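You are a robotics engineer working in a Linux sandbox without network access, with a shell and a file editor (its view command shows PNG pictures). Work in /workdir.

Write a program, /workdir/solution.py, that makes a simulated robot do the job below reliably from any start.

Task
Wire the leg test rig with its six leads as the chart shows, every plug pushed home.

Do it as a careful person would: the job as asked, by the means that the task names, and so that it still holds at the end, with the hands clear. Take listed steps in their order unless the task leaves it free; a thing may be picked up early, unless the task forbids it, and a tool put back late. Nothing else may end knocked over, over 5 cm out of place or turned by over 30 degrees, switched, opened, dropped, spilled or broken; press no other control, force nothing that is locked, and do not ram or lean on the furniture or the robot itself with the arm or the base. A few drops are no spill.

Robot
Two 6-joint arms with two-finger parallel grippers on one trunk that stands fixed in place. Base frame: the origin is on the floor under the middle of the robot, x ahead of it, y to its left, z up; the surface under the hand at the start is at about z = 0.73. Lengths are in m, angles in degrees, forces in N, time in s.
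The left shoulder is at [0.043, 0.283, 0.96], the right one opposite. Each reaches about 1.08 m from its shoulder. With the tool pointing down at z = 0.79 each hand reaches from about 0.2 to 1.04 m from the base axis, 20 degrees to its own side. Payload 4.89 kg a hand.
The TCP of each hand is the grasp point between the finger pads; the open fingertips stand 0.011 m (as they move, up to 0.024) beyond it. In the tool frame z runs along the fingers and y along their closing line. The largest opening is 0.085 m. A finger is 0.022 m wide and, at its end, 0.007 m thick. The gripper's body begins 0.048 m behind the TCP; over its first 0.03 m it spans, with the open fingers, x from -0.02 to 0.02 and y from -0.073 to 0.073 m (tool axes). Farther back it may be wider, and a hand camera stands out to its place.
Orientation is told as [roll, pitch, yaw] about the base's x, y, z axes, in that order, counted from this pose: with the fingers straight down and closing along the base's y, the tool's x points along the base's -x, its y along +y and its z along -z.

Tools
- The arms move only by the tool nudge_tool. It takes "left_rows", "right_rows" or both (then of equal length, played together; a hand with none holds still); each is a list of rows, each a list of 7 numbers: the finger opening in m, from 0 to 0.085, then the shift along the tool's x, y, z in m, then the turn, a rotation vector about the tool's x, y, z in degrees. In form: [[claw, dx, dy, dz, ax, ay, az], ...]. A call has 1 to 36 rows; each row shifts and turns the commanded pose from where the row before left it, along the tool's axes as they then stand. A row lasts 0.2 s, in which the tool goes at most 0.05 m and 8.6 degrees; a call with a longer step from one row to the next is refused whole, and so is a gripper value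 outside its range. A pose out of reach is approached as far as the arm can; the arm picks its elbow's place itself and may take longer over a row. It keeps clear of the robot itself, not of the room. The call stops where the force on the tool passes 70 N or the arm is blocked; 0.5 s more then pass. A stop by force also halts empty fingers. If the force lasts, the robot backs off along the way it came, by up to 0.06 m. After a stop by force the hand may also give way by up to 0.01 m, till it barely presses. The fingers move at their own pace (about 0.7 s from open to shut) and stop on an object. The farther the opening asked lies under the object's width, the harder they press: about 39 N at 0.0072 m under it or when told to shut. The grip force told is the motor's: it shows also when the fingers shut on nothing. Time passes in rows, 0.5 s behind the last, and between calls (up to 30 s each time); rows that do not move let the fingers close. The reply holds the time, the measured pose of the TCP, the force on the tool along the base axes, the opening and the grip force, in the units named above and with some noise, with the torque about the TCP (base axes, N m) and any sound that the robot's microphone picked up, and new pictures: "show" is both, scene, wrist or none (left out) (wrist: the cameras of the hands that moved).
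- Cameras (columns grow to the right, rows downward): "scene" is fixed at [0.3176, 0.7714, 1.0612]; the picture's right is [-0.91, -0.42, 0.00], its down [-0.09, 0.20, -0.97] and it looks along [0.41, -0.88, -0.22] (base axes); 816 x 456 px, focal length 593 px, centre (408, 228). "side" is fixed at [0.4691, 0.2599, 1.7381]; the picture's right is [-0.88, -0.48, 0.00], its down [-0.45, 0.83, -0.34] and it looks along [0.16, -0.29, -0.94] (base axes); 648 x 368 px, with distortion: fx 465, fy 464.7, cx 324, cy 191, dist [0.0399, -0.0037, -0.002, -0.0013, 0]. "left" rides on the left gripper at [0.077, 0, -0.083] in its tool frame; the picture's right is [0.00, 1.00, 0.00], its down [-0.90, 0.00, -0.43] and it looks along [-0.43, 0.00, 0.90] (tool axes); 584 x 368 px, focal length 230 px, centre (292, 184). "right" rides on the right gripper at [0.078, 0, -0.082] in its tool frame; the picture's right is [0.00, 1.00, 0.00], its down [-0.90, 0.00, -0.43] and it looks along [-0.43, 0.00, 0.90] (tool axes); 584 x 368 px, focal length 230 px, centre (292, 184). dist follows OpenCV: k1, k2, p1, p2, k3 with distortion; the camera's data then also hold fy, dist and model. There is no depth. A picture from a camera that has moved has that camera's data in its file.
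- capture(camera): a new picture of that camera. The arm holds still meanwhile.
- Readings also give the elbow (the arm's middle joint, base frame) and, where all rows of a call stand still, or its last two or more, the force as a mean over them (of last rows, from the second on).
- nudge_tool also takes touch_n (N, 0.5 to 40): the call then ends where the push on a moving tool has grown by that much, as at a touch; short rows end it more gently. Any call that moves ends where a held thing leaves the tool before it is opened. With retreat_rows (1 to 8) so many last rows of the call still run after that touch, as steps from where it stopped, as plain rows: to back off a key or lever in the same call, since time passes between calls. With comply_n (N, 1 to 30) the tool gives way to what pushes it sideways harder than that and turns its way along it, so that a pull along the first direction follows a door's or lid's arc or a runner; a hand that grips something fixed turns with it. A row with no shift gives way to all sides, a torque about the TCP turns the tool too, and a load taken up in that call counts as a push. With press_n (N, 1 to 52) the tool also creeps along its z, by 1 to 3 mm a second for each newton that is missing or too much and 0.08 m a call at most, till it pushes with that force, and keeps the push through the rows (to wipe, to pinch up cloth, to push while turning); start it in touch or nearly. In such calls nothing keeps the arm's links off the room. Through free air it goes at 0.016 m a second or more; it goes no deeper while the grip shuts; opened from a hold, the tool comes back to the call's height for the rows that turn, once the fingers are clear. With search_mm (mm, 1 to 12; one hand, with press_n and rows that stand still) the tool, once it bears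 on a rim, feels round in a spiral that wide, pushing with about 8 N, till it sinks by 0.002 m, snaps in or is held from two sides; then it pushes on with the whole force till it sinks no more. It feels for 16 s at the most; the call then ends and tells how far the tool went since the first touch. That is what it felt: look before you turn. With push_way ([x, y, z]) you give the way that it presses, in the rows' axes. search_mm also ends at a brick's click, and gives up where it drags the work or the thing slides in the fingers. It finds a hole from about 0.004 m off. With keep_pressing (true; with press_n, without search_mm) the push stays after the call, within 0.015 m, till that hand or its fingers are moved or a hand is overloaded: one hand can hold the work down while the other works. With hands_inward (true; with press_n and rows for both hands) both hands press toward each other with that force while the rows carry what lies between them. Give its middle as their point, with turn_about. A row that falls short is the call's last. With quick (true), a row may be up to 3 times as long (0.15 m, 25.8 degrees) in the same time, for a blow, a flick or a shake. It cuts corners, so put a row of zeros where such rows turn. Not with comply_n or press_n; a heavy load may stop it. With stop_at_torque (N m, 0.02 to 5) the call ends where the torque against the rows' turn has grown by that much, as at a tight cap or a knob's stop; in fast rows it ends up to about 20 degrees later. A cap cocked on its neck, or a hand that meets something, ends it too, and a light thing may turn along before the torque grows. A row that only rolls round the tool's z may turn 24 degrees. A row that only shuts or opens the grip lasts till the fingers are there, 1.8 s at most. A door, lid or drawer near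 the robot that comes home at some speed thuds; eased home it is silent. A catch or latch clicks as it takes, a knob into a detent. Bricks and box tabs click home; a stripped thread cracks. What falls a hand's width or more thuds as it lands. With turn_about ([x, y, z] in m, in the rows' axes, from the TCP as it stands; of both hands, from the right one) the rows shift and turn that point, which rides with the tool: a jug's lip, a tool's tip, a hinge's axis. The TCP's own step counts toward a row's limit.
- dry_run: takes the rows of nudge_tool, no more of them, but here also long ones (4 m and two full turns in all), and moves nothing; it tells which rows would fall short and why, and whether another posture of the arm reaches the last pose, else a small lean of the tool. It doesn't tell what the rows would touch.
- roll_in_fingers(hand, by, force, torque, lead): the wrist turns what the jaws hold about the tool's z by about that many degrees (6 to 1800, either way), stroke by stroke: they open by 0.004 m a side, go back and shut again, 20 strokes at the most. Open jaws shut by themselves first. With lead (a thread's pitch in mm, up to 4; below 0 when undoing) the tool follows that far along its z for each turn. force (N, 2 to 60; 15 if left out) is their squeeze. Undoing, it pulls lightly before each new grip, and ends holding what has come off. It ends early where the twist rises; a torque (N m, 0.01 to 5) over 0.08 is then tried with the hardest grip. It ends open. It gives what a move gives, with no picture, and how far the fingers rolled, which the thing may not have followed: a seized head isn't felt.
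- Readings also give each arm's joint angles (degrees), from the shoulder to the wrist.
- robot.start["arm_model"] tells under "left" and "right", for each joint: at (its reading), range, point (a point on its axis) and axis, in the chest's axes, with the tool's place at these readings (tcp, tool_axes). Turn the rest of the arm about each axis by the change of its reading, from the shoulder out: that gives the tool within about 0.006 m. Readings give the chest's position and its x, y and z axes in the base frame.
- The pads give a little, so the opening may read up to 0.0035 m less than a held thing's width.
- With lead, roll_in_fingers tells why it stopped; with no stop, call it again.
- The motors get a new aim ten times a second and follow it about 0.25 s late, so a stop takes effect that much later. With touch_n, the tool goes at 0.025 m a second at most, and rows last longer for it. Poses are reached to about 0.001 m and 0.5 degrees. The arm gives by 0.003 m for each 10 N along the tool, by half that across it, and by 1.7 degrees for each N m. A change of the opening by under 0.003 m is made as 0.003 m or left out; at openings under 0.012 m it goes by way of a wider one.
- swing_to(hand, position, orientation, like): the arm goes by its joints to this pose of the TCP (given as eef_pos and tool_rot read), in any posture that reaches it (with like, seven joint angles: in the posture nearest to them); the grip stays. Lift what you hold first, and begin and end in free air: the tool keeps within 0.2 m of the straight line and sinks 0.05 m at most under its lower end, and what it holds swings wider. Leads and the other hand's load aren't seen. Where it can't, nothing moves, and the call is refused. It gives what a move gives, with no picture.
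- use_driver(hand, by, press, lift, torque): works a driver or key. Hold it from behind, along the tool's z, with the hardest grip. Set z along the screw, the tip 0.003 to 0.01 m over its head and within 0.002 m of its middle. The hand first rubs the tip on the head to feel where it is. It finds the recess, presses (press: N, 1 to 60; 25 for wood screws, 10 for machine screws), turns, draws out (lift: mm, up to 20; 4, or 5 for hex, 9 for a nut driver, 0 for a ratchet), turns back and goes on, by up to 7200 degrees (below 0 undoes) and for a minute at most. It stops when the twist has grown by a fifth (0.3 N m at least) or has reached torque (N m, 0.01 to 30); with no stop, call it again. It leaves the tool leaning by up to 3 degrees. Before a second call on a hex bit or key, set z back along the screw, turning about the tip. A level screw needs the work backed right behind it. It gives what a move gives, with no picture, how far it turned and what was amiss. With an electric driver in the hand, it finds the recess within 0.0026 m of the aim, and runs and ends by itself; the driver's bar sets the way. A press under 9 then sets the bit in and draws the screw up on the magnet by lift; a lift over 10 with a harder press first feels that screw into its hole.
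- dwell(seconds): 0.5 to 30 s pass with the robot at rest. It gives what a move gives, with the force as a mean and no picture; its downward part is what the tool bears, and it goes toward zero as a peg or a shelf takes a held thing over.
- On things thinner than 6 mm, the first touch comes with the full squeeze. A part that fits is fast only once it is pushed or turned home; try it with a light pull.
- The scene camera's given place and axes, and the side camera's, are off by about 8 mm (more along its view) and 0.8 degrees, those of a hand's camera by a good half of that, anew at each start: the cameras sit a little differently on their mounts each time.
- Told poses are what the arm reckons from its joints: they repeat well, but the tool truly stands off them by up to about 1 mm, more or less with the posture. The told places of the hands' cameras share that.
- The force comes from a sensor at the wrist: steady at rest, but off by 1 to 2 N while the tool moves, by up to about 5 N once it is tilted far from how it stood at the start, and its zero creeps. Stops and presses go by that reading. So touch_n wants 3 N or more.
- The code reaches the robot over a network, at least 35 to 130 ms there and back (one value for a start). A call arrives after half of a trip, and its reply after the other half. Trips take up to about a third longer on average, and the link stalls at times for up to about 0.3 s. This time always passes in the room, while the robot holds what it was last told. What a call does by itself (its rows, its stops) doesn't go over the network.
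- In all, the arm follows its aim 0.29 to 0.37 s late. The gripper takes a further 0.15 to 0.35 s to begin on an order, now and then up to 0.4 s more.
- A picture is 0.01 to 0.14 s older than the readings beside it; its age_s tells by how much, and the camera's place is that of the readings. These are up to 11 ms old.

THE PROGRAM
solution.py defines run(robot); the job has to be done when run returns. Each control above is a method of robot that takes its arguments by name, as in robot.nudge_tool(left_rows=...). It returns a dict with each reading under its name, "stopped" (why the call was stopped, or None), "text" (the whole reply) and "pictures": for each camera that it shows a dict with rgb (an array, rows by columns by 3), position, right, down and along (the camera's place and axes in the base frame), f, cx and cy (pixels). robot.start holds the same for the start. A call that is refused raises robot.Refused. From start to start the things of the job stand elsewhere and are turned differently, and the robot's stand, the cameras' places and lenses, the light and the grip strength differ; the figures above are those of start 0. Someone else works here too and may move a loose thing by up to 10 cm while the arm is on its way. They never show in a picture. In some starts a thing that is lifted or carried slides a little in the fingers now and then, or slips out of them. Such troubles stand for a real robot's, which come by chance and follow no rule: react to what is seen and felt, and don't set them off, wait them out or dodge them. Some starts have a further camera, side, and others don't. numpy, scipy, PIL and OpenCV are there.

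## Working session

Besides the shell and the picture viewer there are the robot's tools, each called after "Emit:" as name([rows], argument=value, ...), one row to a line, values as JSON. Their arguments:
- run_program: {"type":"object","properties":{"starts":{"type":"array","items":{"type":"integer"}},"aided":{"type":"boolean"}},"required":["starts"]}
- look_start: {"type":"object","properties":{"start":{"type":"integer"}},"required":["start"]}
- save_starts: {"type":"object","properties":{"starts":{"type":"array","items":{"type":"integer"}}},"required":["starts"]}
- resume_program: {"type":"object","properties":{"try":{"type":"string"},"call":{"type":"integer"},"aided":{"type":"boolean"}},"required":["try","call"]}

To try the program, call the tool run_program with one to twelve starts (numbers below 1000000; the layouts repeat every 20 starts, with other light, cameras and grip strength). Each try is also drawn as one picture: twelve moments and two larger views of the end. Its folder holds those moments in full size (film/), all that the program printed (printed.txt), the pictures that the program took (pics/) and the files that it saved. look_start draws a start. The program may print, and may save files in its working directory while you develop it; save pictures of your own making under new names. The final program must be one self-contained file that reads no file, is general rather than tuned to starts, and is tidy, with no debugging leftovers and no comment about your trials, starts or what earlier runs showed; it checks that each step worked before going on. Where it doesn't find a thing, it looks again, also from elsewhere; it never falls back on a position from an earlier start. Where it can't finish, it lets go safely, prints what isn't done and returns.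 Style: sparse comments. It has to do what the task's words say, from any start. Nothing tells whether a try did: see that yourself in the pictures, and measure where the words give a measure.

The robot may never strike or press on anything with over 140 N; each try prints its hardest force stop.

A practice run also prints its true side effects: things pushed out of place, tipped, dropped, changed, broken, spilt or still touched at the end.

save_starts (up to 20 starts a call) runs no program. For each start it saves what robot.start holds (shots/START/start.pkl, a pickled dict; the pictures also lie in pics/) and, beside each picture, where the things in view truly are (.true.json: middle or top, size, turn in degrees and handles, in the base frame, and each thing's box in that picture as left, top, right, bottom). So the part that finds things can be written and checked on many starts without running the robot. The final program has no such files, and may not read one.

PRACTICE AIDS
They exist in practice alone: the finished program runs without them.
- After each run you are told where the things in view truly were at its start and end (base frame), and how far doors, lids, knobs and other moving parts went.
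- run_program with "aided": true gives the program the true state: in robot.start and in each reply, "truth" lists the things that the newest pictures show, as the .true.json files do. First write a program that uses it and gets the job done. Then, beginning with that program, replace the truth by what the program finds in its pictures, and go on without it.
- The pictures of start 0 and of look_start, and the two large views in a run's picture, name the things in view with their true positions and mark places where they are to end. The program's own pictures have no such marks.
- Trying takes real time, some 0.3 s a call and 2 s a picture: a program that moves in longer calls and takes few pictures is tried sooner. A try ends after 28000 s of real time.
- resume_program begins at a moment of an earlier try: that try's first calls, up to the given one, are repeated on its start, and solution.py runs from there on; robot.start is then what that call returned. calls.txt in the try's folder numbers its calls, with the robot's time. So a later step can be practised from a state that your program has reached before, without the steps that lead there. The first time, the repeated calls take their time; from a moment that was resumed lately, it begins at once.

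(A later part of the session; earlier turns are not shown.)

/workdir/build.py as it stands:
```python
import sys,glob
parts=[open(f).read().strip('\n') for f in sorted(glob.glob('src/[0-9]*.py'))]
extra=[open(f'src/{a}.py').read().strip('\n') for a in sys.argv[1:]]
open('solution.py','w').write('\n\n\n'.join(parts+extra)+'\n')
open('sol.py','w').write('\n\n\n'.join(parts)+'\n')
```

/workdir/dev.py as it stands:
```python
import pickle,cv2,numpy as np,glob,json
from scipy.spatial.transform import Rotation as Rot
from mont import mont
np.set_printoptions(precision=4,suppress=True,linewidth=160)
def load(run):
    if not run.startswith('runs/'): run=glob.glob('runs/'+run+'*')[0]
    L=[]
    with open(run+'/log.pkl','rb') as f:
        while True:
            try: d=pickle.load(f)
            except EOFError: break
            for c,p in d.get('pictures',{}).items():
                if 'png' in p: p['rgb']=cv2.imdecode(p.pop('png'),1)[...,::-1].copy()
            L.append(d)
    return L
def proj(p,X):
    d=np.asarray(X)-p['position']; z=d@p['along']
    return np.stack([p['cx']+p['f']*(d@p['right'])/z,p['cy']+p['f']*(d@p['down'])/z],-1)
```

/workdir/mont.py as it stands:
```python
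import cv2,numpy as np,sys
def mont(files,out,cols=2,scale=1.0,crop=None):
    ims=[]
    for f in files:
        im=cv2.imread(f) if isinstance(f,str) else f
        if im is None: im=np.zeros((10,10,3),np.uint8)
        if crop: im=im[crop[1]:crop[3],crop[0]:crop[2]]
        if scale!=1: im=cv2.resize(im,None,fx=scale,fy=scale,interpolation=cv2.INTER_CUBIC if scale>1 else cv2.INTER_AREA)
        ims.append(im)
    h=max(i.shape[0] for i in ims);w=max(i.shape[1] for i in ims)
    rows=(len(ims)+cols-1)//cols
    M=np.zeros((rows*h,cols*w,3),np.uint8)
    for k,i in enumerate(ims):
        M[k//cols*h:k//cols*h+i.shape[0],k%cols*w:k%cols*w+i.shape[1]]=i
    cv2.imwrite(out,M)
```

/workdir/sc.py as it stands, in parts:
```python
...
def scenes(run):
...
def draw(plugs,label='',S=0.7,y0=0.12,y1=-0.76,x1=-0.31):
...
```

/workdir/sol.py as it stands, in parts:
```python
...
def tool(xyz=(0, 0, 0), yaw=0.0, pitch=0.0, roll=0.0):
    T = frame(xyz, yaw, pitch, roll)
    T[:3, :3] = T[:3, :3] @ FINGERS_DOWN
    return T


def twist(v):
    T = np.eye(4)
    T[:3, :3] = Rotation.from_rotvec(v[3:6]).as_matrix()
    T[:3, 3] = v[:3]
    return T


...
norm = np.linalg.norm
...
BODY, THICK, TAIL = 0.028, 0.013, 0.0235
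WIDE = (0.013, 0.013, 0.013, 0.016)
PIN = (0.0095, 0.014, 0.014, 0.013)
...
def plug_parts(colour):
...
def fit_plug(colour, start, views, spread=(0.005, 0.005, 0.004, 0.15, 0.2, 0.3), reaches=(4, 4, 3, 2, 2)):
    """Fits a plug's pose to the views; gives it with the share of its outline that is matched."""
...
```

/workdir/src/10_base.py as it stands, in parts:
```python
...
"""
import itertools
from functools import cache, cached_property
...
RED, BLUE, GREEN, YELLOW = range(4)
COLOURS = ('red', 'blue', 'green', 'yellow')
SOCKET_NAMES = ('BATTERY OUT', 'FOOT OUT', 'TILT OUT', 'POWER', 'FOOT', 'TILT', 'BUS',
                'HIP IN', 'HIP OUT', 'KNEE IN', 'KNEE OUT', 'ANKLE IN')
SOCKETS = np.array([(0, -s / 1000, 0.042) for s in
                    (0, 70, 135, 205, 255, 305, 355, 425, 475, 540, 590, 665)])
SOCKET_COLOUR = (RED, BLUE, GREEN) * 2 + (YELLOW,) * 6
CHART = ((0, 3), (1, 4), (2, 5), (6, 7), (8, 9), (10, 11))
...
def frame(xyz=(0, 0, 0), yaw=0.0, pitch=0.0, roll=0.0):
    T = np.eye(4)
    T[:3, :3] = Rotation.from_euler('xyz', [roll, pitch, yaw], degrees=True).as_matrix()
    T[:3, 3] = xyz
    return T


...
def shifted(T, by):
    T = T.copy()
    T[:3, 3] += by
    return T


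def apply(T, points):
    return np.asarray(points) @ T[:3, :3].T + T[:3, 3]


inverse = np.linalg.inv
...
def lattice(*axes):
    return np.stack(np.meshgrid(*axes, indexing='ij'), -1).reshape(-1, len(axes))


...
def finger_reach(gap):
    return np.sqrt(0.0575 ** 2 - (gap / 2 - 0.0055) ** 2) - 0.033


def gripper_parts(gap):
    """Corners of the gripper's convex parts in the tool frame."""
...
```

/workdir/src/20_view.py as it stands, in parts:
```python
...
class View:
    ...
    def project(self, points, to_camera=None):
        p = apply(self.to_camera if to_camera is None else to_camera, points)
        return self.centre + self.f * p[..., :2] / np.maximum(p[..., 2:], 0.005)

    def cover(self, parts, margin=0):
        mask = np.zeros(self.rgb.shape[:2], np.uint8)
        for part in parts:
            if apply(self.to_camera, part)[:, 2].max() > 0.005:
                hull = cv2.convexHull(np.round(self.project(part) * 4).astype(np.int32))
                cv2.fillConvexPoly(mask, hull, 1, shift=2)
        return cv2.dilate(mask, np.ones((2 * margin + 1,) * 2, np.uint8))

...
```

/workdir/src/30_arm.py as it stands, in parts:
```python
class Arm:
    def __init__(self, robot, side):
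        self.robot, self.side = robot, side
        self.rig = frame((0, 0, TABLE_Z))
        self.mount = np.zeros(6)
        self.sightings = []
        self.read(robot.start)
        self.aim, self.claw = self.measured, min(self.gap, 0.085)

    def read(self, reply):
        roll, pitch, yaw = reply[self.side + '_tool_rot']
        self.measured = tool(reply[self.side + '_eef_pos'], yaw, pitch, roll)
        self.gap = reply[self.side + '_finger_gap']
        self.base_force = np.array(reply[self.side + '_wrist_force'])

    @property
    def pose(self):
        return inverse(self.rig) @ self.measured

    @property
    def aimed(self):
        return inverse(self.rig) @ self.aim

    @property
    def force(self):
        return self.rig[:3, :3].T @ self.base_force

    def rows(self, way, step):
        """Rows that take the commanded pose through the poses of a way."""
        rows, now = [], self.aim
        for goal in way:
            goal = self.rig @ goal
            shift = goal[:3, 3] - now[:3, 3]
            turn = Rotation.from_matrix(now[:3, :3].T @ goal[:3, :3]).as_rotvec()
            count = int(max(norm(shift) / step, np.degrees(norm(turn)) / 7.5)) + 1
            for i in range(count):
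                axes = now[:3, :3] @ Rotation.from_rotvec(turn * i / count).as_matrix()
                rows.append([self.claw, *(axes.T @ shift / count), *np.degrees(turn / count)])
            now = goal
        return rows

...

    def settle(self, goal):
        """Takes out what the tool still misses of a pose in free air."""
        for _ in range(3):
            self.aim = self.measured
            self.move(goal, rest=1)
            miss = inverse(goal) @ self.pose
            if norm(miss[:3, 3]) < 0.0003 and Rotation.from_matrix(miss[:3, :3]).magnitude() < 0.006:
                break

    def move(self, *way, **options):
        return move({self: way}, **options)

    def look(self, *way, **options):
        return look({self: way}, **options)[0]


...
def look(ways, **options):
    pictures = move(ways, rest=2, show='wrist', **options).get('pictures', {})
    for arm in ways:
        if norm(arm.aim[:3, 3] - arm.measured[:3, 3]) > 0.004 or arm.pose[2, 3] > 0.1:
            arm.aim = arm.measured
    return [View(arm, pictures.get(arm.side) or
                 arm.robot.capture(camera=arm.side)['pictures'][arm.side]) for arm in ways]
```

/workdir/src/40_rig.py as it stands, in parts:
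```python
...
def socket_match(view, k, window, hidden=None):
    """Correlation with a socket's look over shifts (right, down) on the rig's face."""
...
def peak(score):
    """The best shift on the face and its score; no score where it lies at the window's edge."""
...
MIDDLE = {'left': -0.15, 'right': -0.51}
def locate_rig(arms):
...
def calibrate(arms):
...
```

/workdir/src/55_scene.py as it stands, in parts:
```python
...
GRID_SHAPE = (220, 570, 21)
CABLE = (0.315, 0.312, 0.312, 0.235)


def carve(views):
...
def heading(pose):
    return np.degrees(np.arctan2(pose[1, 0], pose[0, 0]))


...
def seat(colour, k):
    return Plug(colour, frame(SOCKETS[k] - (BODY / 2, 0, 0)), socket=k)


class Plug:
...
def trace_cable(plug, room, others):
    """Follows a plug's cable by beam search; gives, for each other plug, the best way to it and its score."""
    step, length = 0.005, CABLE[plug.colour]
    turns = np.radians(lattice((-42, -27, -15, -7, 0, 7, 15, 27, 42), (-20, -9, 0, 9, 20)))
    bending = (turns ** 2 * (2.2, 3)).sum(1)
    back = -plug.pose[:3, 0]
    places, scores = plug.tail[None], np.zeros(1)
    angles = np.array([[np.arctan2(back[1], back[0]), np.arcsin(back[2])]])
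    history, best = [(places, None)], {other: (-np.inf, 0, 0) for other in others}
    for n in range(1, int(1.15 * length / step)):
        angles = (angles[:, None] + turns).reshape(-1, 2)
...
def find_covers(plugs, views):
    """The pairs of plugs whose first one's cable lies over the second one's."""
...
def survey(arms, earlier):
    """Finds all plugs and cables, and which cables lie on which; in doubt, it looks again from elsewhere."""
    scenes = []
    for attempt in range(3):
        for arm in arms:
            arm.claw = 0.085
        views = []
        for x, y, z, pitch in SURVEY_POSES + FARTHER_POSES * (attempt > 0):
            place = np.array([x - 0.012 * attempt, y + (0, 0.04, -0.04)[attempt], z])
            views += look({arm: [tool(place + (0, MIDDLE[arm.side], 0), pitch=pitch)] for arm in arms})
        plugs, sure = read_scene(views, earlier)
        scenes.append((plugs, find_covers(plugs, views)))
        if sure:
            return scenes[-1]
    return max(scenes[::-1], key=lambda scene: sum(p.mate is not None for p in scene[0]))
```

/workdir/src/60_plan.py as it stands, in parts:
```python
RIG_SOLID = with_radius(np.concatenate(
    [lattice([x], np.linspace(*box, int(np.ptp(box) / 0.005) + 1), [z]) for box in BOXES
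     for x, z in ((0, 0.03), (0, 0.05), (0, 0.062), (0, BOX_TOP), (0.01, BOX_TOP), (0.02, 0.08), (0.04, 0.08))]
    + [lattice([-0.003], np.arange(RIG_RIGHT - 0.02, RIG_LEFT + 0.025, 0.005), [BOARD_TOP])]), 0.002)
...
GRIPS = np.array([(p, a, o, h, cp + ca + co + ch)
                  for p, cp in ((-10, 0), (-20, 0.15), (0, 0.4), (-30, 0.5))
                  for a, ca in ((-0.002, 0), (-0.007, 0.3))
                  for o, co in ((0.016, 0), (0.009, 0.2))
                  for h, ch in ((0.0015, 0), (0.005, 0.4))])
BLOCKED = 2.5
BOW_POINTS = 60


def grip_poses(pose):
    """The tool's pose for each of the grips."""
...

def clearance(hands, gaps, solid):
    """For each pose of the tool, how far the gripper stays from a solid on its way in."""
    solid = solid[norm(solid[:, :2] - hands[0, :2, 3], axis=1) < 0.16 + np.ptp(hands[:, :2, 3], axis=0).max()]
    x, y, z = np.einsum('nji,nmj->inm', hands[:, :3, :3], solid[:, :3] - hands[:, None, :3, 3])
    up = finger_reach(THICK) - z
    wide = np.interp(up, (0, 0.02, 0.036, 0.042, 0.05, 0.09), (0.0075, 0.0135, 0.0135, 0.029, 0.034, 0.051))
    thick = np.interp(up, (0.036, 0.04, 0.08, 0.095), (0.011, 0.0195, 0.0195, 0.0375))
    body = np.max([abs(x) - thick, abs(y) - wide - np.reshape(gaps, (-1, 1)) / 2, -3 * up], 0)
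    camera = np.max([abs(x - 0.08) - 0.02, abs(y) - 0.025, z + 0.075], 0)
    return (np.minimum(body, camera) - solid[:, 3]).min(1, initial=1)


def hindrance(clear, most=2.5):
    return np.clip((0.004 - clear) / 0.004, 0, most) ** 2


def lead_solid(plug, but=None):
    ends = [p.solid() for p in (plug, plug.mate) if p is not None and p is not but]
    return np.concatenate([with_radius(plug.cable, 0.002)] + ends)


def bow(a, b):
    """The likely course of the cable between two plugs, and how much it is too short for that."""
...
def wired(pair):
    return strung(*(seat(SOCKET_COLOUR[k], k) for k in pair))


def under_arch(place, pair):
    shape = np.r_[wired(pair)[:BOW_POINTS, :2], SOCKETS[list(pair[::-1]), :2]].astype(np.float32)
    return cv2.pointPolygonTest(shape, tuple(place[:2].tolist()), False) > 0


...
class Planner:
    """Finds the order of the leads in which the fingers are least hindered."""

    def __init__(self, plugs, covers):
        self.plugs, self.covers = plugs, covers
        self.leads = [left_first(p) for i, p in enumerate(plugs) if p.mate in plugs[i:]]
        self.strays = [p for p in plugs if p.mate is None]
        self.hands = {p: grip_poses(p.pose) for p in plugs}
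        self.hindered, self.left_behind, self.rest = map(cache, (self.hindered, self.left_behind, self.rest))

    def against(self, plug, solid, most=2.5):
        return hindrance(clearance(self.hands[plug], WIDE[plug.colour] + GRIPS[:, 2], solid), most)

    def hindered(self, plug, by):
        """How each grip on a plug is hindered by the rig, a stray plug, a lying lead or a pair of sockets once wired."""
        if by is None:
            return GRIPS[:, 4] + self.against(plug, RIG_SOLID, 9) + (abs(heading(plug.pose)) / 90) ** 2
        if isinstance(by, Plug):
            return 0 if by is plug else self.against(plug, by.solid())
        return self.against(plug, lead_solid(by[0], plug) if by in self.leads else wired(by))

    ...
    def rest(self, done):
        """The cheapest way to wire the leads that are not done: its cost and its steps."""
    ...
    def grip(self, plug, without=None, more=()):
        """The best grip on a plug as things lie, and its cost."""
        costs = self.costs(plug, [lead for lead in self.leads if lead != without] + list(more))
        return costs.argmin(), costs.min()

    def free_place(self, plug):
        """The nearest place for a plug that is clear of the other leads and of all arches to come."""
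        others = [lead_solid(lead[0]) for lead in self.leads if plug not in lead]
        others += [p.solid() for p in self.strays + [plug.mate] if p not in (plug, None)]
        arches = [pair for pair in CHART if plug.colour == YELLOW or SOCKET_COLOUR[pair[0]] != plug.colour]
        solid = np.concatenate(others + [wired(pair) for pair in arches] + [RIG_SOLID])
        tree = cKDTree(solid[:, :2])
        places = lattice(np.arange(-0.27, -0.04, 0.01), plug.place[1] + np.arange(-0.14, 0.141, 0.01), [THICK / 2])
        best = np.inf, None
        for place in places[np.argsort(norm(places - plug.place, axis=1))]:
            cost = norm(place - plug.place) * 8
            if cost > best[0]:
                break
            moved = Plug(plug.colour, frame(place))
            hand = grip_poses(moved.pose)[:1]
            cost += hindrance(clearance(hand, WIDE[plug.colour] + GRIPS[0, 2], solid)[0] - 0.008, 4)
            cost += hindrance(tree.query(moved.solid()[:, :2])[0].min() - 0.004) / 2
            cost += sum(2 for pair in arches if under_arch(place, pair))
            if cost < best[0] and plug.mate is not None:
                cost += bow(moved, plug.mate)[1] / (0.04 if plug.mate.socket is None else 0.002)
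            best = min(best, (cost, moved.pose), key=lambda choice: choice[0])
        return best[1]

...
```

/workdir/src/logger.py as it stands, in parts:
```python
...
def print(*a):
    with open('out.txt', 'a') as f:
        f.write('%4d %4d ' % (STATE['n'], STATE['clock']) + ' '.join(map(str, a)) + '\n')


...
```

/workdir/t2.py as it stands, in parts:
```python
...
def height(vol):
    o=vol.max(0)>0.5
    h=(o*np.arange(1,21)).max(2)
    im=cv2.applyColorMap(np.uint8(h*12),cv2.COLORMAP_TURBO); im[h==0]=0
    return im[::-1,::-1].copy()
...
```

View /workdir/v/a.png

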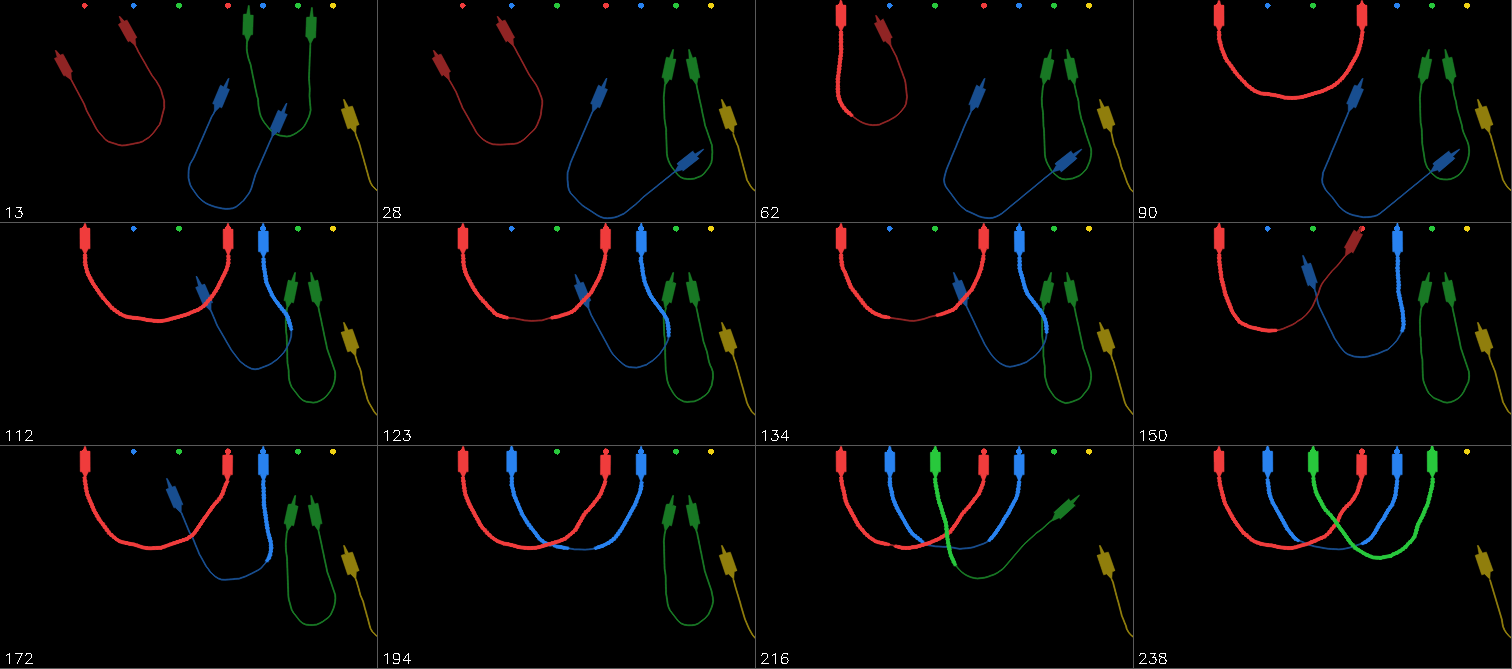

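```bash
cd /workdir && cat > t8.py <<'EOF'
from dev import *
import sol,sys
from sol import *
L=load(sys.argv[1]); side=sys.argv[2]
def meas(d):
    r,p,y=d[side+'_tool_rot']; return tool(d[side+'_eef_pos'],y,p,r)
aim=meas(L[0]); n=0
for d in L[1:int(sys.argv[3])]:
    rows=d['args'].get(side+'_rows')
    if not rows: continue
    tot=0
    for row in rows:
        aim=aim@twist(np.r_[row[1:4],np.radians(row[4:])]); tot+=norm(row[1:4])
    m=meas(d)
    e=(m-aim)[:3,3]*1000; a=np.degrees(Rotation.from_matrix(m[:3,:3]@aim[:3,:3].T).as_rotvec())
    print(d['n'],len(rows),'%5.1f'%(tot*1000),e.round(1),a.round(2),'STOP' if d['stopped'] else '', np.round(d[side+'_wrist_force']), {k:v for k,v in d['args'].items() if 'rows' not in k and k!='show'})
    if d['stopped']: aim=m
EOF
python3 t8.py 009_start17 left 60
```

```text
1 7 186.8 [-0.3 -0.2 -0.2] [-0.17 -0.1   0.19]  [0. 1. 0.] {}
2 6 159.5 [-0.2 -0.8 -0.4] [-0.17  0.1  -0.11]  [ 0.  1. -0.] {}
3 5  85.8 [ 0.  -0.9 -0.2] [-0.08  0.   -0.19]  [ 0.  1. -0.] {}
4 7  28.9 [-0.1 -0.4 -0.1] [-0.11 -0.34  0.1 ]  [ 0.  1. -0.] {}
5 12  62.0 [-0.4 -0.9 -0.2] [-0.1  -0.21 -0.14]  [0. 2. 0.] {}
6 8  42.0 [-0.1 -0.9  0.3] [ 0.1  -0.31  0.03]  [-0.  0.  0.] {}
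7 8  43.2 [ 0.3 -0.3 -0.1] [-0.04  0.19  0.06]  [1. 2. 1.] {}
8 5 100.1 [ 0.  -0.6  0.3] [-0.04  0.19  0.14]  [1. 2. 0.] {}
9 10 188.9 [ 0.3 -0.4  0.2] [ 0.1  -0.01  0.13]  [ 0. -0. -0.] {}
10 7 194.0 [-0.1 -0.8 -0.3] [ 0.1  -0.01  0.03]  [-0.  0. -0.] {}
11 7 163.6 [ 0.2 -0.8 -0.7] [ 0.   -0.11 -0.06]  [-0.  0. -0.] {}
12 7 163.2 [-0.3 -0.8 -0.4] [0.   0.19 0.04]  [0. 1. 0.] {}
13 7 193.3 [ 0.  -0.6 -0.6] [ 0.1  -0.01  0.02]  [ 0.  0. -0.] {}
14 6 221.9 [-0.1 -0.6  0.3] [-0.3  -0.01 -0.08]  [-0. -0. -0.] {}
15 5  83.1 [-0.7 -0.3 -0.2] [-0.05 -0.21  0.01]  [ 0.  0. -1.] {}
16 2  58.7 [ 0.7 -0.6 -0.5] [ 0.16 -0.16  0.12]  [-0.  0. -0.] {}
17 1  30.5 [ 0.2 -0.4 -0.3] [ 0.16 -0.16  0.12]  [-0.  1.  0.] {'touch_n': 6}
18 1   0.0 [ 0.1 -0.4 -0. ] [ 0.04 -0.23  0.1 ]  [0. 0. 0.] {}
19 2   0.0 [ 0.2 -0.4 -0. ] [ 0.04 -0.23  0.1 ]  [0. 1. 1.] {}
20 7 134.0 [ 0.1 -0.5 -0.1] [ 0.04 -0.11 -0.18]  [-0.  0. -0.] {'touch_n': 10}
21 2   0.0 [ 0.1 -0.5 -0. ] [ 0.04 -0.11 -0.18]  [ 0.  0. -0.] {}
22 1  11.7 [ 0.1 -0.9 -0.2] [ 0.04 -0.11 -0.18]  [-0.  0. -0.] {}
23 2   0.9 [ 0.2 -0.6 -0. ] [ 0.14 -0.01  0.14]  [-0.  1. -1.] {}
24 2   0.3 [ 0.3 -0.5 -0. ] [ 0.14  0.09 -0.06]  [-0.  1. -0.] {}
25 8  12.0 [-0.2 -1.9 -0.2] [-0.05  0.09 -0.39]  [-3. -3.  2.] {'touch_n': 9}
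26 8   8.5 [-2.6 -2.  -0. ] [ 0.05  0.39 -0.38]  [-8. -3.  2.] {'touch_n': 26}
27 1   1.0 [-1.6 -2.  -0.1] [ 0.05  0.19 -0.38]  [-5. -3.  1.] {}
28 1   0.0 [-1.6 -2.  -0.1] [-0.05  0.19 -0.39]  [-0.  0. -1.] {}
29 2  52.6 [ 0.1 -1.1 -0.7] [-0.05  0.09  0.11]  [-0.  0. -1.] {}
30 15 206.9 [-0.1 -0.9 -0.8] [ 0.04 -0.31  0.06]  [ 0.  0. -0.] {}
31 7 193.2 [ 0.1 -0.6 -0.6] [ 0.14 -0.11  0.06]  [-0.  0. -0.] {}
32 7 163.4 [-0.2 -0.8 -0.7] [ 0.34 -0.01  0.14]  [ 0.  0. -0.] {}
33 7 162.5 [-0.2 -0.3 -0.7] [ 0.14 -0.11 -0.16]  [-0.  0. -0.] {}
34 7 193.6 [-0.6 -0.4 -1.1] [ 0.05  0.09 -0.14]  [-0. -0. -0.] {}
35 6 221.4 [ 0.3 -0.4 -1. ] [-0.05 -0.11 -0.24]  [-0.  0. -0.] {}
36 6 133.8 [ 0.2 -1.  -0.9] [ 0.05 -0.13  0.08]  [ 0.  1. -1.] {}
37 2  58.9 [ 0.1 -0.8 -0.6] [ 0.05 -0.13 -0.2 ]  [ 0.  0. -1.] {}
38 1  30.5 [ 0.3 -0.8 -0.8] [ 0.05 -0.13 -0.2 ]  [ 0.  1. -0.] {'touch_n': 6}
39 1   0.0 [ 0.2 -0.8 -0.7] [ 0.01 -0.22 -0.2 ]  [-0.  1. -0.] {}
40 2   0.0 [ 0.2 -0.8 -0.7] [ 0.01 -0.22 -0.2 ]  [ 0.  0. -0.] {}
41 8 114.6 [ 0.4 -0.2 -1. ] [-0.05  0.07 -0.33]  [ 0.  1. -0.] {'touch_n': 10}
42 2   0.0 [ 0.4 -0.3 -0.7] [-0.05  0.07 -0.33]  [ 0.  1. -0.] {}
43 1  11.8 [ 0.3 -0.4 -0.4] [-0.05  0.07 -0.33]  [-0.  0. -1.] {}
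44 2   0.6 [ 0.1  0.1 -0.1] [-0.15  0.27 -0.25]  [-0.  1. -1.] {}
45 2   0.7 [-0. -1. -1.] [ 0.15  0.07 -0.19]  [ 0.  1. -1.] {}
46 2   1.4 [ 0.5 -1.1 -0.7] [ 0.05  0.27 -0.11]  [ 0.  1. -1.] {}
47 8  12.0 [-0.7 -2.1 -1. ] [-0.15  0.37 -0.45]  [-3. -4. -1.] {'touch_n': 9}
48 8   8.5 [-2.7 -2.2 -1. ] [-0.35  0.37 -0.28]  [-8. -4.  1.] {'touch_n': 26}
49 1   1.1 [-1.7 -2.2 -1.1] [-0.35  0.27 -0.38]  [-5. -5.  0.] {}
50 1   0.0 [-1.7 -2.2 -1.1] [-0.44  0.27 -0.4 ]  [-0.  0. -0.] {}
51 2  52.7 [-0.2 -0.7 -1. ] [-0.05 -0.13  0.07]  [ 0.  1. -1.] {}
52 15 371.7 [-0.  -0.5 -0.7] [-0.15 -0.03 -0.03]  [-0.  0. -0.] {}
53 7 192.2 [ 0.4 -0.4 -1.2] [-0.15  0.17  0.17]  [ 0.  0. -0.] {}
54 7 162.7 [ 0.6 -0.8 -0.8] [ 0.05 -0.03  0.05]  [ 0. -0. -0.] {}
55 7 162.4 [ 0.2 -0.6 -1.1] [-0.05  0.27  0.05]  [ 0.  0. -1.] {}
56 7 193.5 [-0.1 -1.  -0.9] [ 0.05  0.17 -0.07]  [-0. -0. -0.] {}
57 6 222.3 [-0.4 -0.3 -0.8] [-0.05  0.07 -0.17]  [ 0.  0. -0.] {}
58 7 164.9 [-0.  -0.1 -1. ] [-0.04 -0.05 -0.21]  [0. 0. 0.] {}
59 2  57.6 [ 0.4 -0.2 -0.9] [-0.23  0.06  0.07]  [ 0.  0. -0.] {}
```

```bash
cd /workdir && cp -r src src_009 && python3 - <<'EOF'
import re
def sub(f,a,b):
    s=open(f).read(); assert s.count(a)==1,(f,a,s.count(a)); open(f,'w').write(s.replace(a,b))
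f='src/30_arm.py'
sub(f,"""        self.sightings = []
        self.read(robot.start)
""","""        self.sightings, self.offsets, self.clicks = [], [0.0], 0
        self.read(robot.start)
""")
sub(f,"""        self.base_force = np.array(reply[self.side + '_wrist_force'])
""","""        self.base_force = np.array(reply[self.side + '_wrist_force'])
        self.clicks += 'snap' in str(reply.get('heard'))
""")
sub(f,"""    def rows(self, way, step):""","""    @property
    def offset(self):
        \"\"\"How far the middle of the fingers is seen beside the told place of the tool.\"\"\"
        return np.median(self.offsets)

    def rows(self, way, step):""")
s=open(f).read()
a=s.index("    def settle(self, goal):"); b=s.index("    def move(self, *way")
s=s[:a]+'''    def resync(self):
        """In free air, draws the reckoned command toward the measured pose."""
        miss = inverse(self.aim) @ self.measured
        share = 1 if norm(miss[:3, 3]) > 0.003 else 0.4
        self.aim = self.aim @ twist(share * np.r_[miss[:3, 3], Rotation.from_matrix(miss[:3, :3]).as_rotvec()])

'''+s[b:]
open(f,'w').write(s)
sub(f,"""        if norm(arm.aim[:3, 3] - arm.measured[:3, 3]) > 0.004 or arm.pose[2, 3] > 0.1:
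            arm.aim = arm.measured
""","""        arm.resync()
""")

f='src/55_scene.py'
sub(f,"""        scenes.append((plugs, find_covers(plugs, views)))""","""        scenes.append((plugs, find_covers(plugs, views), sure))""")

f='src/60_plan.py'
sub(f,'''def clearance(hands''','''def cable_grip(place, yaw, pitch):
    """The tool's pose with the fingertips on the table at a place."""
    hand = tool((*place[:2], 0.0003 - 0.011 * np.sin(np.radians(pitch))), yaw, pitch)
    return shifted(hand, -hand[:3, 2] * finger_reach(THICK))


def clearance(hands''')
sub(f,"BLOCKED = 2.5\n","BLOCKED = 2.5\nCABLE_OPENING = 0.018\n")
sub(f,"""    def __init__(self, plugs, covers):
        self.plugs, self.covers = plugs, covers
""","""    def __init__(self, plugs, covers, failures):
        self.plugs, self.covers, self.failures = plugs, covers, failures
""")
sub(f,"""    def against(self, plug""","""    def failed_at(self, place):
        return sum(1.3 for other in self.failures if norm(other[:2] - place[:2]) < 0.008)

    def against(self, plug""")
sub(f,"""            return GRIPS[:, 4] + self.against(plug, RIG_SOLID, 9) + (abs(heading(plug.pose)) / 90) ** 2
""","""            return (GRIPS[:, 4] + self.against(plug, RIG_SOLID, 9) + (heading(plug.pose) / 90) ** 2
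                    + self.failed_at(plug.place))
""")
s=open(f).read()
a=s.index("    def free_place(self, plug):")
s=s[:a]+'''    def around(self, plug):
        """The solid of all things but a plug and its cable."""
        solids = [lead_solid(lead[0]) for lead in self.leads if plug not in lead]
        solids += [p.solid() for p in self.strays + [plug.mate] if p not in (plug, None)]
        return np.concatenate(solids + [RIG_SOLID])

    def place_rating(self, plug):
        """A measure of how badly a plug would lie: near other leads or arches to come, or with a taut cable."""
        arches = [pair for pair in CHART if plug.colour == YELLOW or SOCKET_COLOUR[pair[0]] != plug.colour]
        solid = np.concatenate([self.around(plug)] + [wired(pair) for pair in arches])
        tree = cKDTree(solid[:, :2])

        def rate(pose):
            moved = Plug(plug.colour, pose)
            cost = hindrance(clearance(grip_poses(pose)[:1], WIDE[plug.colour] + GRIPS[0, 2], solid)[0] - 0.008, 4)
            cost += hindrance(tree.query(moved.solid()[:, :2])[0].min() - 0.004) / 2
            cost += sum(2 for pair in arches if under_arch(moved.place, pair)) + self.failed_at(moved.place)
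            if plug.mate is not None:
                cost += bow(moved, plug.mate)[1] / (0.04 if plug.mate.socket is None else 0.002)
            return cost
        return rate

    def free_place(self, plug):
        rate, best = self.place_rating(plug), (np.inf, None)
        places = lattice(np.arange(-0.27, -0.04, 0.01), plug.place[1] + np.arange(-0.14, 0.141, 0.01), [THICK / 2])
        for place in places[np.argsort(norm(places - plug.place, axis=1))]:
            cost = norm(place - plug.place) * 8
            if cost > best[0]:
                break
            best = min(best, (cost + rate(frame(place)), frame(place)), key=lambda choice: choice[0])
        return best[1]

    def tow(self, plug):
        """The best way to draw a plug into the open by its cable: its cost and the tool's first and last pose."""
        solid, rate, best = self.around(plug), self.place_rating(plug), (np.inf, None, None)
        for i in range(3, min(len(plug.cable) - 12, 28), 2):
            place, (dx, dy, _) = plug.cable[i], plug.cable[i - 2] - plug.cable[i + 2]
            yaw, towed = np.degrees(np.arctan2(dy, dx)), i * CABLE_STEP + TAIL
            hands = np.array([cable_grip(place, (yaw + 110) % 180 - 110 if abs(yaw) > 110 else yaw, pitch)
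                              for pitch in (-5, -25)])
            hindered = hindrance(clearance(hands, CABLE_OPENING, np.r_[solid, plug.solid()]), 4) + (0, 0.3)
            start = hands[hindered.argmin()]
            effort = hindered.min() + self.failed_at(start[:3, 3]) + 8 * towed + 150 * max(place[2] - 0.015, 0)
            for way, far in itertools.product(yaw * np.array([1, 0.5, 0]), (0.03, 0.05, 0.075, 0.1)):
                back = -frame(yaw=way)[:3, 0]
                path = np.array([shifted(start, back * far * share + (0, 0, TOW_HEIGHT))
                                 for share in np.linspace(0.2, 1, 5)])
                cost = effort + 8 * far + abs(yaw - way) / 90 + hindrance(clearance(path, 0.004, solid)).max() / 3
                cost += 9 * (clearance(path, 0.004, RIG_SOLID).min() < 0.003 or path[-1, 0, 3] < -0.34)
                if cost < best[0]:
                    cost += rate(frame((*(place + back * (far - towed))[:2], THICK / 2), way)) / 2
                    best = min(best, (cost, start, path[-1]), key=lambda choice: choice[0])
        return best

    def threaded(self, plug, k):
        """Whether a plug lies inside an arch, with its cable under it, and has to go to a socket outside."""
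        arches = [sorted(p.socket for p in lead) for lead in self.leads
                  if all(p.socket is not None for p in lead) and (lead[0], plug) in self.covers]
        return any(under_arch(plug.place, tuple(arch)) and not arch[0] < k < arch[1] for arch in arches)

    def next_move(self):
        """The plug to take next and its socket; no socket where it only has to be moved out of the way."""
        steps = self.rest(frozenset())[1]
        if not steps:
            return next((p for p in self.strays if p.socket is None), None), None
        plug, k, pair, _ = steps[0]
        lead = next(lead for lead in self.leads if plug in lead)
        for later, *_ in steps[1:]:
            for other in (later, later.mate):
                if (other.socket is None and self.grip(other)[1] < BLOCKED
                        and self.grip(other, lead, [pair])[1] > BLOCKED):
                    return other, None
        return plug, k
'''
s=s.replace("CABLE_OPENING = 0.018\n","CABLE_OPENING, TOW_HEIGHT = 0.018, 0.006\n")
open(f,'w').write(s)
f='src/55_scene.py'
sub(f,"CABLE = (0.315, 0.312, 0.312, 0.235)\n","CABLE = (0.315, 0.312, 0.312, 0.235)\nCABLE_STEP = 0.005\n")
sub(f,"step, length = 0.005, CABLE[plug.colour]","step, length = CABLE_STEP, CABLE[plug.colour]")
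EOF
cat > src/70_hand.py <<'EOF'
HOVER, CARRY = 0.115, 0.063


def drawn_back(hand, z):
    """The tool's pose, moved along its own axis to a height."""
    return shifted(hand, hand[:3, 2] * (z - hand[2, 3]) / hand[2, 2])


def flattened(pose):
    """A plug that lies nearly flat on the table lies quite flat."""
    if abs(pose[2, 0]) < 0.07 and pose[2, 3] < 0.0087:
        return frame((*pose[:2, 3], THICK / 2), heading(pose))
    return pose


def descend(arm, hand):
    """Brings the open fingers down round something and shuts them, unless they meet a thing on the way."""
    hand = hand @ frame((0, -arm.offset, 0))
    arm.move(drawn_back(hand, HOVER), drawn_back(hand, hand[2, 3] + 0.03))
    reply = arm.move(hand, touch_n=5)
    print('  down', reply['stopped'] is not None, ((arm.pose - hand)[:3, 3] * 1000).round(1), arm.force.round(1))
    if norm(arm.pose[:3, 3] - hand[:3, 3]) > 0.003:
        return False
    arm.claw = 0
    arm.move()
    return True


def let_go(arm, opening):
    arm.claw = opening
    arm.move()
    arm.move(drawn_back(arm.aimed, max(HOVER, arm.aimed[2, 3])))


def tow(arm, start, end):
    """Grips a cable and draws it over the table."""
    arm.claw = CABLE_OPENING
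    if descend(arm, start) and arm.gap > 0.0008:
        reply = arm.move(shifted(start, (0, 0, TOW_HEIGHT)), end, touch_n=5)
        print('  towed', reply['stopped'] is not None, arm.gap, arm.force.round(1))
    print('  tow gap', arm.gap)
    let_go(arm, CABLE_OPENING)


class Grip:
    """One plug in one hand, from taking it to letting it go."""

    def __init__(self, arm, plug, grip):
        self.arm, self.plug, self.colour, self.grip = arm, plug, plug.colour, grip
        self.opening = WIDE[plug.colour] + GRIPS[grip, 2]
        self.held = self.seen = None

    @property
    def holding(self):
        return abs(self.arm.gap - WIDE[self.colour]) < 0.0013

    @property
    def pose(self):
        return self.arm.pose @ self.held

    def move(self, *poses, **options):
        return self.arm.move(*(pose @ inverse(self.held) for pose in poses), **options)

    def take(self):
        """Looks whether the plug is still there and shuts the fingers on it."""
        arm, pose = self.arm, self.plug.pose
        arm.claw = self.opening
        view = arm.look(drawn_back(grip_poses(pose)[self.grip], HOVER))
        if self.plug.socket is None:
            pose, match = fit_plug(self.colour, flattened(pose), [view], (0.003, 0.003, 0.0003, 0.01, 0.01, 0.1))
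            print('  hover', round(match, 2), ((pose - self.plug.pose)[:3, 3] * 1000).round(1))
            if match < 0.55 * self.plug.match or norm(pose[:3, 3] - self.plug.place) > 0.006:
                return False
            pose = flattened(pose)
        else:
            pose = frame((pose[0, 3], *SOCKETS[self.plug.socket, 1:]))
        if descend(arm, grip_poses(pose)[self.grip]):
            view = arm.look()
            print('  gap', arm.gap, arm.force.round(1))
            if self.holding:
                self.find_in_hand(view, pose)
                return True
        let_go(arm, self.opening)
        return False

    def find_in_hand(self, view, pose):
        # The fingers have centred the plug and set it square; its place along them is open.
        local = inverse(view.hand) @ pose
        self.held = frame((local[0, 3], self.arm.offset, local[2, 3]),
                          pitch=np.degrees(np.arctan2(-local[2, 0], local[0, 0])))
        pose, match = fit_plug(self.colour, view.hand @ self.held, [view], (0.002, 0.001, 0.0001, 0.002, 0.002, 0.002))
        print('  held', round(match, 2), ((inverse(view.hand @ self.held) @ pose)[:3, 3] * 1000).round(1))
        self.held = self.held @ frame(((inverse(view.hand @ self.held) @ pose)[0, 3], 0, 0))
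        self.seen = self.sight(view, self.held)[0]

    def sight(self, view, guess):
        pose, match = fit_plug(self.colour, view.hand @ guess, [view], (0.0015, 0.001, 0.0015, 0.003, 0.06, 0.003))
        local = inverse(view.hand) @ pose
        if match > 0.45:
            self.arm.offsets.append(local[1, 3])
            self.held[1, 3] = self.arm.offset
        return local, match

    def has_slid(self, view):
        now, match = self.sight(view, self.seen)
        points = plug_parts(self.colour)[0]
        before, after = (view.project(apply(view.hand @ held, points)) for held in (self.seen, now))
        print('  slid', round(match, 2), abs(after - before)[:, 1].max().round(1), ((inverse(self.seen) @ now)[:3, 3] * 1000).round(1),
              'y', (now[1, 3] * 1000).round(2), round(self.arm.offset * 1000, 2))
        return match < 0.3 or abs(after - before)[:, 1].max() > 3.5

    def carry(self, goal):
        """Lifts the plug over all else to a pose; stops if its cable pulls or the plug is lost."""
        here = self.arm.aimed @ self.held
        if here[0, 3] > -0.03 and here[2, 3] > 0.03:
            self.move(shifted(here, (-0.036 - here[0, 3], 0, 0)), step=0.003, touch_n=25)
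        start = self.arm.aimed
        lifted = drawn_back(start, start[2, 3] + max(CARRY - (start @ self.held)[2, 3], 0)) @ self.held
        clear = shifted(lifted, (min(0, -0.04 - lifted[0, 3]), 0, 0))
        reply = self.move(lifted, clear, shifted(goal, (0, 0, CARRY - goal[2, 3])), goal, touch_n=6.5)
        print('  carry', reply['stopped'], self.arm.gap, self.arm.force.round(1))
        return not reply['stopped'] and self.holding

    def put_down(self, goal):
        """Lays the plug on the table, or on what lies there, and lets go; tells whether it got to the goal."""
        arrived = self.holding and self.carry(shifted(goal, (0, 0, 0.02)))
        if self.holding:
            here = self.arm.aimed
            lowest = 0.0015 + finger_reach(THICK) * -here[2, 2] + 0.011 * abs(here[2, 0])
            self.arm.move(shifted(here, (0, 0, lowest - here[2, 3])), touch_n=4)
        let_go(self.arm, self.opening)
        return arrived

    def socket_shift(self, view, k):
        """How far the socket, seen between the fingers, lies to the side of where it is expected."""
        pin = lattice((0, BODY / 2 + PIN[self.colour]), (-0.006, 0.006), (-0.004, 0.004))
        parts = [apply(view.hand, p) for p in gripper_parts(view.gap)[:2]] + [apply(view.hand @ self.held, pin)]
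        score = socket_match(view, k, 0.003, view.cover(parts))
        shift, match = (np.zeros(3), 0) if score is None else peak(score)
        print('  socket', round(match, 2), (shift * 1000).round(2))
        return shift[1] if match > 0.7 else 0

    def insert(self, k):
        """Takes the plug to a socket and feels its pin in; gives the pose at which it would be home."""
        home, pin = seat(self.colour, k).pose, PIN[self.colour]
        eye = apply(inverse(self.held), (0.077, 0, -0.083))
        if not self.carry(shifted(home, (-pin - 0.002 - 0.01 * (0.027 - eye[0]) / eye[2], 0, 0))):
            return None
        view = self.arm.look()
        if not self.holding or self.has_slid(view):
            return None
        side = self.socket_shift(view, k)
        for dy, dz in ((0, 0), (0.0012, 0), (-0.0012, 0), (0, 0.002), (0, -0.002)):
            aim = shifted(home, (0, side + dy, dz))
            ready = shifted(aim, (-pin - 0.004, 0, 0))
            self.move(ready)
            print('  ready', ((ready - self.pose)[:3, 3] * 1000).round(2), self.arm.force.round(1))
            reply = self.move(shifted(aim, (-0.003, 0, 0)), step=0.0015, touch_n=10)
            print('  push1', reply['stopped'] is not None, ((aim - self.pose)[:3, 3] * 1000).round(1), self.arm.force.round(1))
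            if not self.holding:
                return None
            if not reply['stopped'] or aim[0, 3] - self.pose[0, 3] < pin - 0.0035:
                return aim
            self.move(ready)
        return None

    def push_home(self, home):
        """Pushes ever harder until the plug clicks, and lets go; tells whether it is home."""
        arm, clicks = self.arm, self.arm.clicks
        for beyond in (0.0035, 0.006, 0.0085):
            reply = self.move(shifted(home, (beyond, 0, 0)), step=0.0012, rest=1, touch_n=32)
            print('  push2', reply['stopped'] is not None, reply.get('heard'), ((home - self.pose)[:3, 3] * 1000).round(1), arm.force.round(1))
            if arm.clicks > clicks or reply['stopped']:
                break
        arm.move(arm.pose)
        let_go(arm, self.opening)
        return arm.clicks > clicks
EOF
cat > src/80_run.py <<'EOF'
PARKED = {'left': tool((-0.2, 0.12, 0.22)), 'right': tool((-0.2, -0.76, 0.22))}
PARTNER = dict(CHART) | {b: a for a, b in CHART}
MOST_MOVES = 45


class Wiring:
    """Looks, makes the one move that is due, and looks again."""

    def __init__(self, arms):
        self.arms = arms
        self.plugs, self.failures = [], []
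        self.clicked, self.pushes = set(), Counter()

    def is_home(self, plug):
        return -BODY / 2 - plug.place[0] < (0.003 if plug.socket in self.clicked else 0.0016)

    def open_pairs(self):
        home = [p for p in self.plugs if p.socket is not None and self.is_home(p)]
        joined = {(p.socket, p.mate.socket) for p in home if p.mate in home}
        return [pair for pair in CHART if pair not in joined]

    def misplaced(self):
        """The plugs in sockets that keep a lead from joining one pair of the chart."""
        seated = {p.socket: p for p in self.plugs if p.socket is not None and p.mate}
        return [p for k, p in seated.items()
                if p.mate.socket not in (None, PARTNER[k]) or seated.get(PARTNER[k], p.mate) is not p.mate]

    def arm_for(self, plug):
        arm, idle = self.arms[::-1] if plug.colour == YELLOW else self.arms
        move({idle: [PARKED[idle.side]], arm: [tool((-0.1, MIDDLE[arm.side], 0.17))]})
        return arm

    def push_home(self, hold, k, home):
        self.pushes[k] += 1
        self.clicked.discard(k)
        if hold.push_home(home):
            self.clicked.add(k)

    def mend(self, planner, plug, pull):
        """Takes a plug in its socket anew, to push it home or to pull it out."""
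        print('MEND', COLOURS[plug.colour], plug.socket, pull, GRIPS[planner.grip(plug)[0]], round(planner.grip(plug)[1], 1))
        hold = Grip(self.arm_for(plug), plug, planner.grip(plug)[0])
        if not hold.take():
            return
        if pull:
            self.pushes[plug.socket] = 0
            hold.put_down(planner.free_place(plug))
        else:
            here = hold.arm.aimed @ hold.held
            self.push_home(hold, plug.socket, shifted(here, (-BODY / 2 - here[0, 3], 0, 0)))

    def fetch(self, planner, plug, k):
        """Takes a loose plug to its socket or out of the way; tows it where the fingers have no room."""
        arm, (grip, cost) = self.arm_for(plug), planner.grip(plug)
        print('MOVE', COLOURS[plug.colour], plug.place.round(3), round(heading(plug.pose)), '->', k, GRIPS[grip], round(cost, 1),
              ['%s%d:%.1f' % ('RBGY'[p.colour], k, c) for p, k, _, c in planner.rest(frozenset())[1]])
        cost += 2 * BLOCKED * (k is not None and planner.threaded(plug, k))
        if cost > BLOCKED:
            effort, start, end = planner.tow(plug)
            print('  TOW?', round(cost, 1), round(effort, 1), start is not None and (start[:3, 3].round(3), end[:3, 3].round(3)))
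            if effort < cost + BLOCKED:
                tow(arm, start, end)
                self.failures.append(start[:3, 3])
                return
        hold = Grip(arm, plug, grip)
        if hold.take():
            home = None if k is None else hold.insert(k)
            if home is not None:
                return self.push_home(hold, k, home)
            if hold.put_down(planner.free_place(plug)) and k is None:
                return
        self.failures.append(plug.place)

    def work(self):
        for count in range(MOST_MOVES + 1):
            self.plugs, covers, sure = survey(self.arms, self.plugs)
            print('scene', len(self.plugs), [(p.socket, round((p.place[0] + BODY / 2) * 1000, 1)) for p in self.plugs if p.socket is not None], 'clicked', sorted(self.clicked))
            if count == MOST_MOVES or not self.open_pairs():
                return
            planner = Planner(self.plugs, covers, self.failures)
            short = [p for p in self.plugs if p.socket is not None and not self.is_home(p)]
            if sure and self.misplaced():
                self.mend(planner, self.misplaced()[-1], pull=True)
            elif short:
                self.mend(planner, short[0], pull=self.pushes[short[0].socket] >= 3)
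            else:
                plug, k = planner.next_move()
                if plug is None:
                    return
                self.fetch(planner, plug, k)


def run(robot):
    arms = Arm(robot, 'left'), Arm(robot, 'right')
    wiring = Wiring(arms)
    try:
        if not (locate_rig(arms) and calibrate(arms)):
            print('Not done: the rig and its sockets were not found; no lead is wired.')
            return
        wiring.work()
        move({arm: [PARKED[arm.side]] for arm in arms})
    except robot.Refused as refusal:
        print(f'A move was refused: {refusal}')
        for arm in arms:
            arm.aim = arm.measured
            let_go(arm, max(arm.claw, 0.03))
    for a, b in wiring.open_pairs():
        print(f'Not done: the {COLOURS[SOCKET_COLOUR[a]]} lead from {SOCKET_NAMES[a]} to {SOCKET_NAMES[b]}.')
EOF
sed -i 's/^import itertools$/import itertools\nfrom collections import Counter/' src/10_base.py
python3 build.py logger
cat > t9.py <<'EOF'
from sc import *
import time
run=sys.argv[1]; ims=[]
for d in scenes(run):
    if d['n'] not in list(map(int,sys.argv[2:])): continue
    P=Planner(d['plugs'],set(),[])
    for p in d['plugs']:
        if p.socket is None and P.grip(p)[1]>BLOCKED:
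            t=time.time(); c,a,b=P.tow(p)
            print(d['n'],COLOURS[p.colour],p.place,round(P.grip(p)[1],1),'tow',round(c,1),round(time.time()-t,1))
            im=draw(d['plugs'],'%d %.1f'%(d['n'],c),S=1.0,y1=-0.5)
            px=lambda T:(lambda q:(int((0.12-q[1])*1000),int(-q[0]*1000+5)))(apply(T,(0,0,0.024)))
            if a is not None: cv2.arrowedLine(im,px(a),px(b),(255,255,255),1)
            ims.append(im)
mont(ims,'v/a.png',3)
EOF
python3 t9.py 009_start0 13 112 134; python3 t9.py 009_start3 13 168
```

```text
112 blue [-0.0948 -0.171   0.007 ] 6.3 tow 1.1 0.2
112 green [-0.0901 -0.2949  0.0061] 2.7 tow 1.9 0.3
134 blue [-0.0892 -0.1719  0.0068] 6.3 tow 1.2 0.2
134 green [-0.0901 -0.2948  0.0059] 3.9 tow 1.6 0.3
168 green [-0.1254 -0.2087  0.0068] 5.4 tow 0.7 0.1
```

```bash
cd /workdir && sed -i 's/if norm(other\[:2\] - place\[:2\]) < 0.008)/if norm(other - place) < 0.008)/' src/60_plan.py && python3 build.py logger && python3 t9.py 009_start0 13 112 134
```

```text
112 blue [-0.0948 -0.171   0.007 ] 6.3 tow 1.1 0.2
112 green [-0.0901 -0.2949  0.0061] 2.7 tow 1.9 0.3
134 blue [-0.0892 -0.1719  0.0068] 6.3 tow 1.2 0.2
134 green [-0.0901 -0.2948  0.0059] 3.9 tow 1.6 0.3
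```

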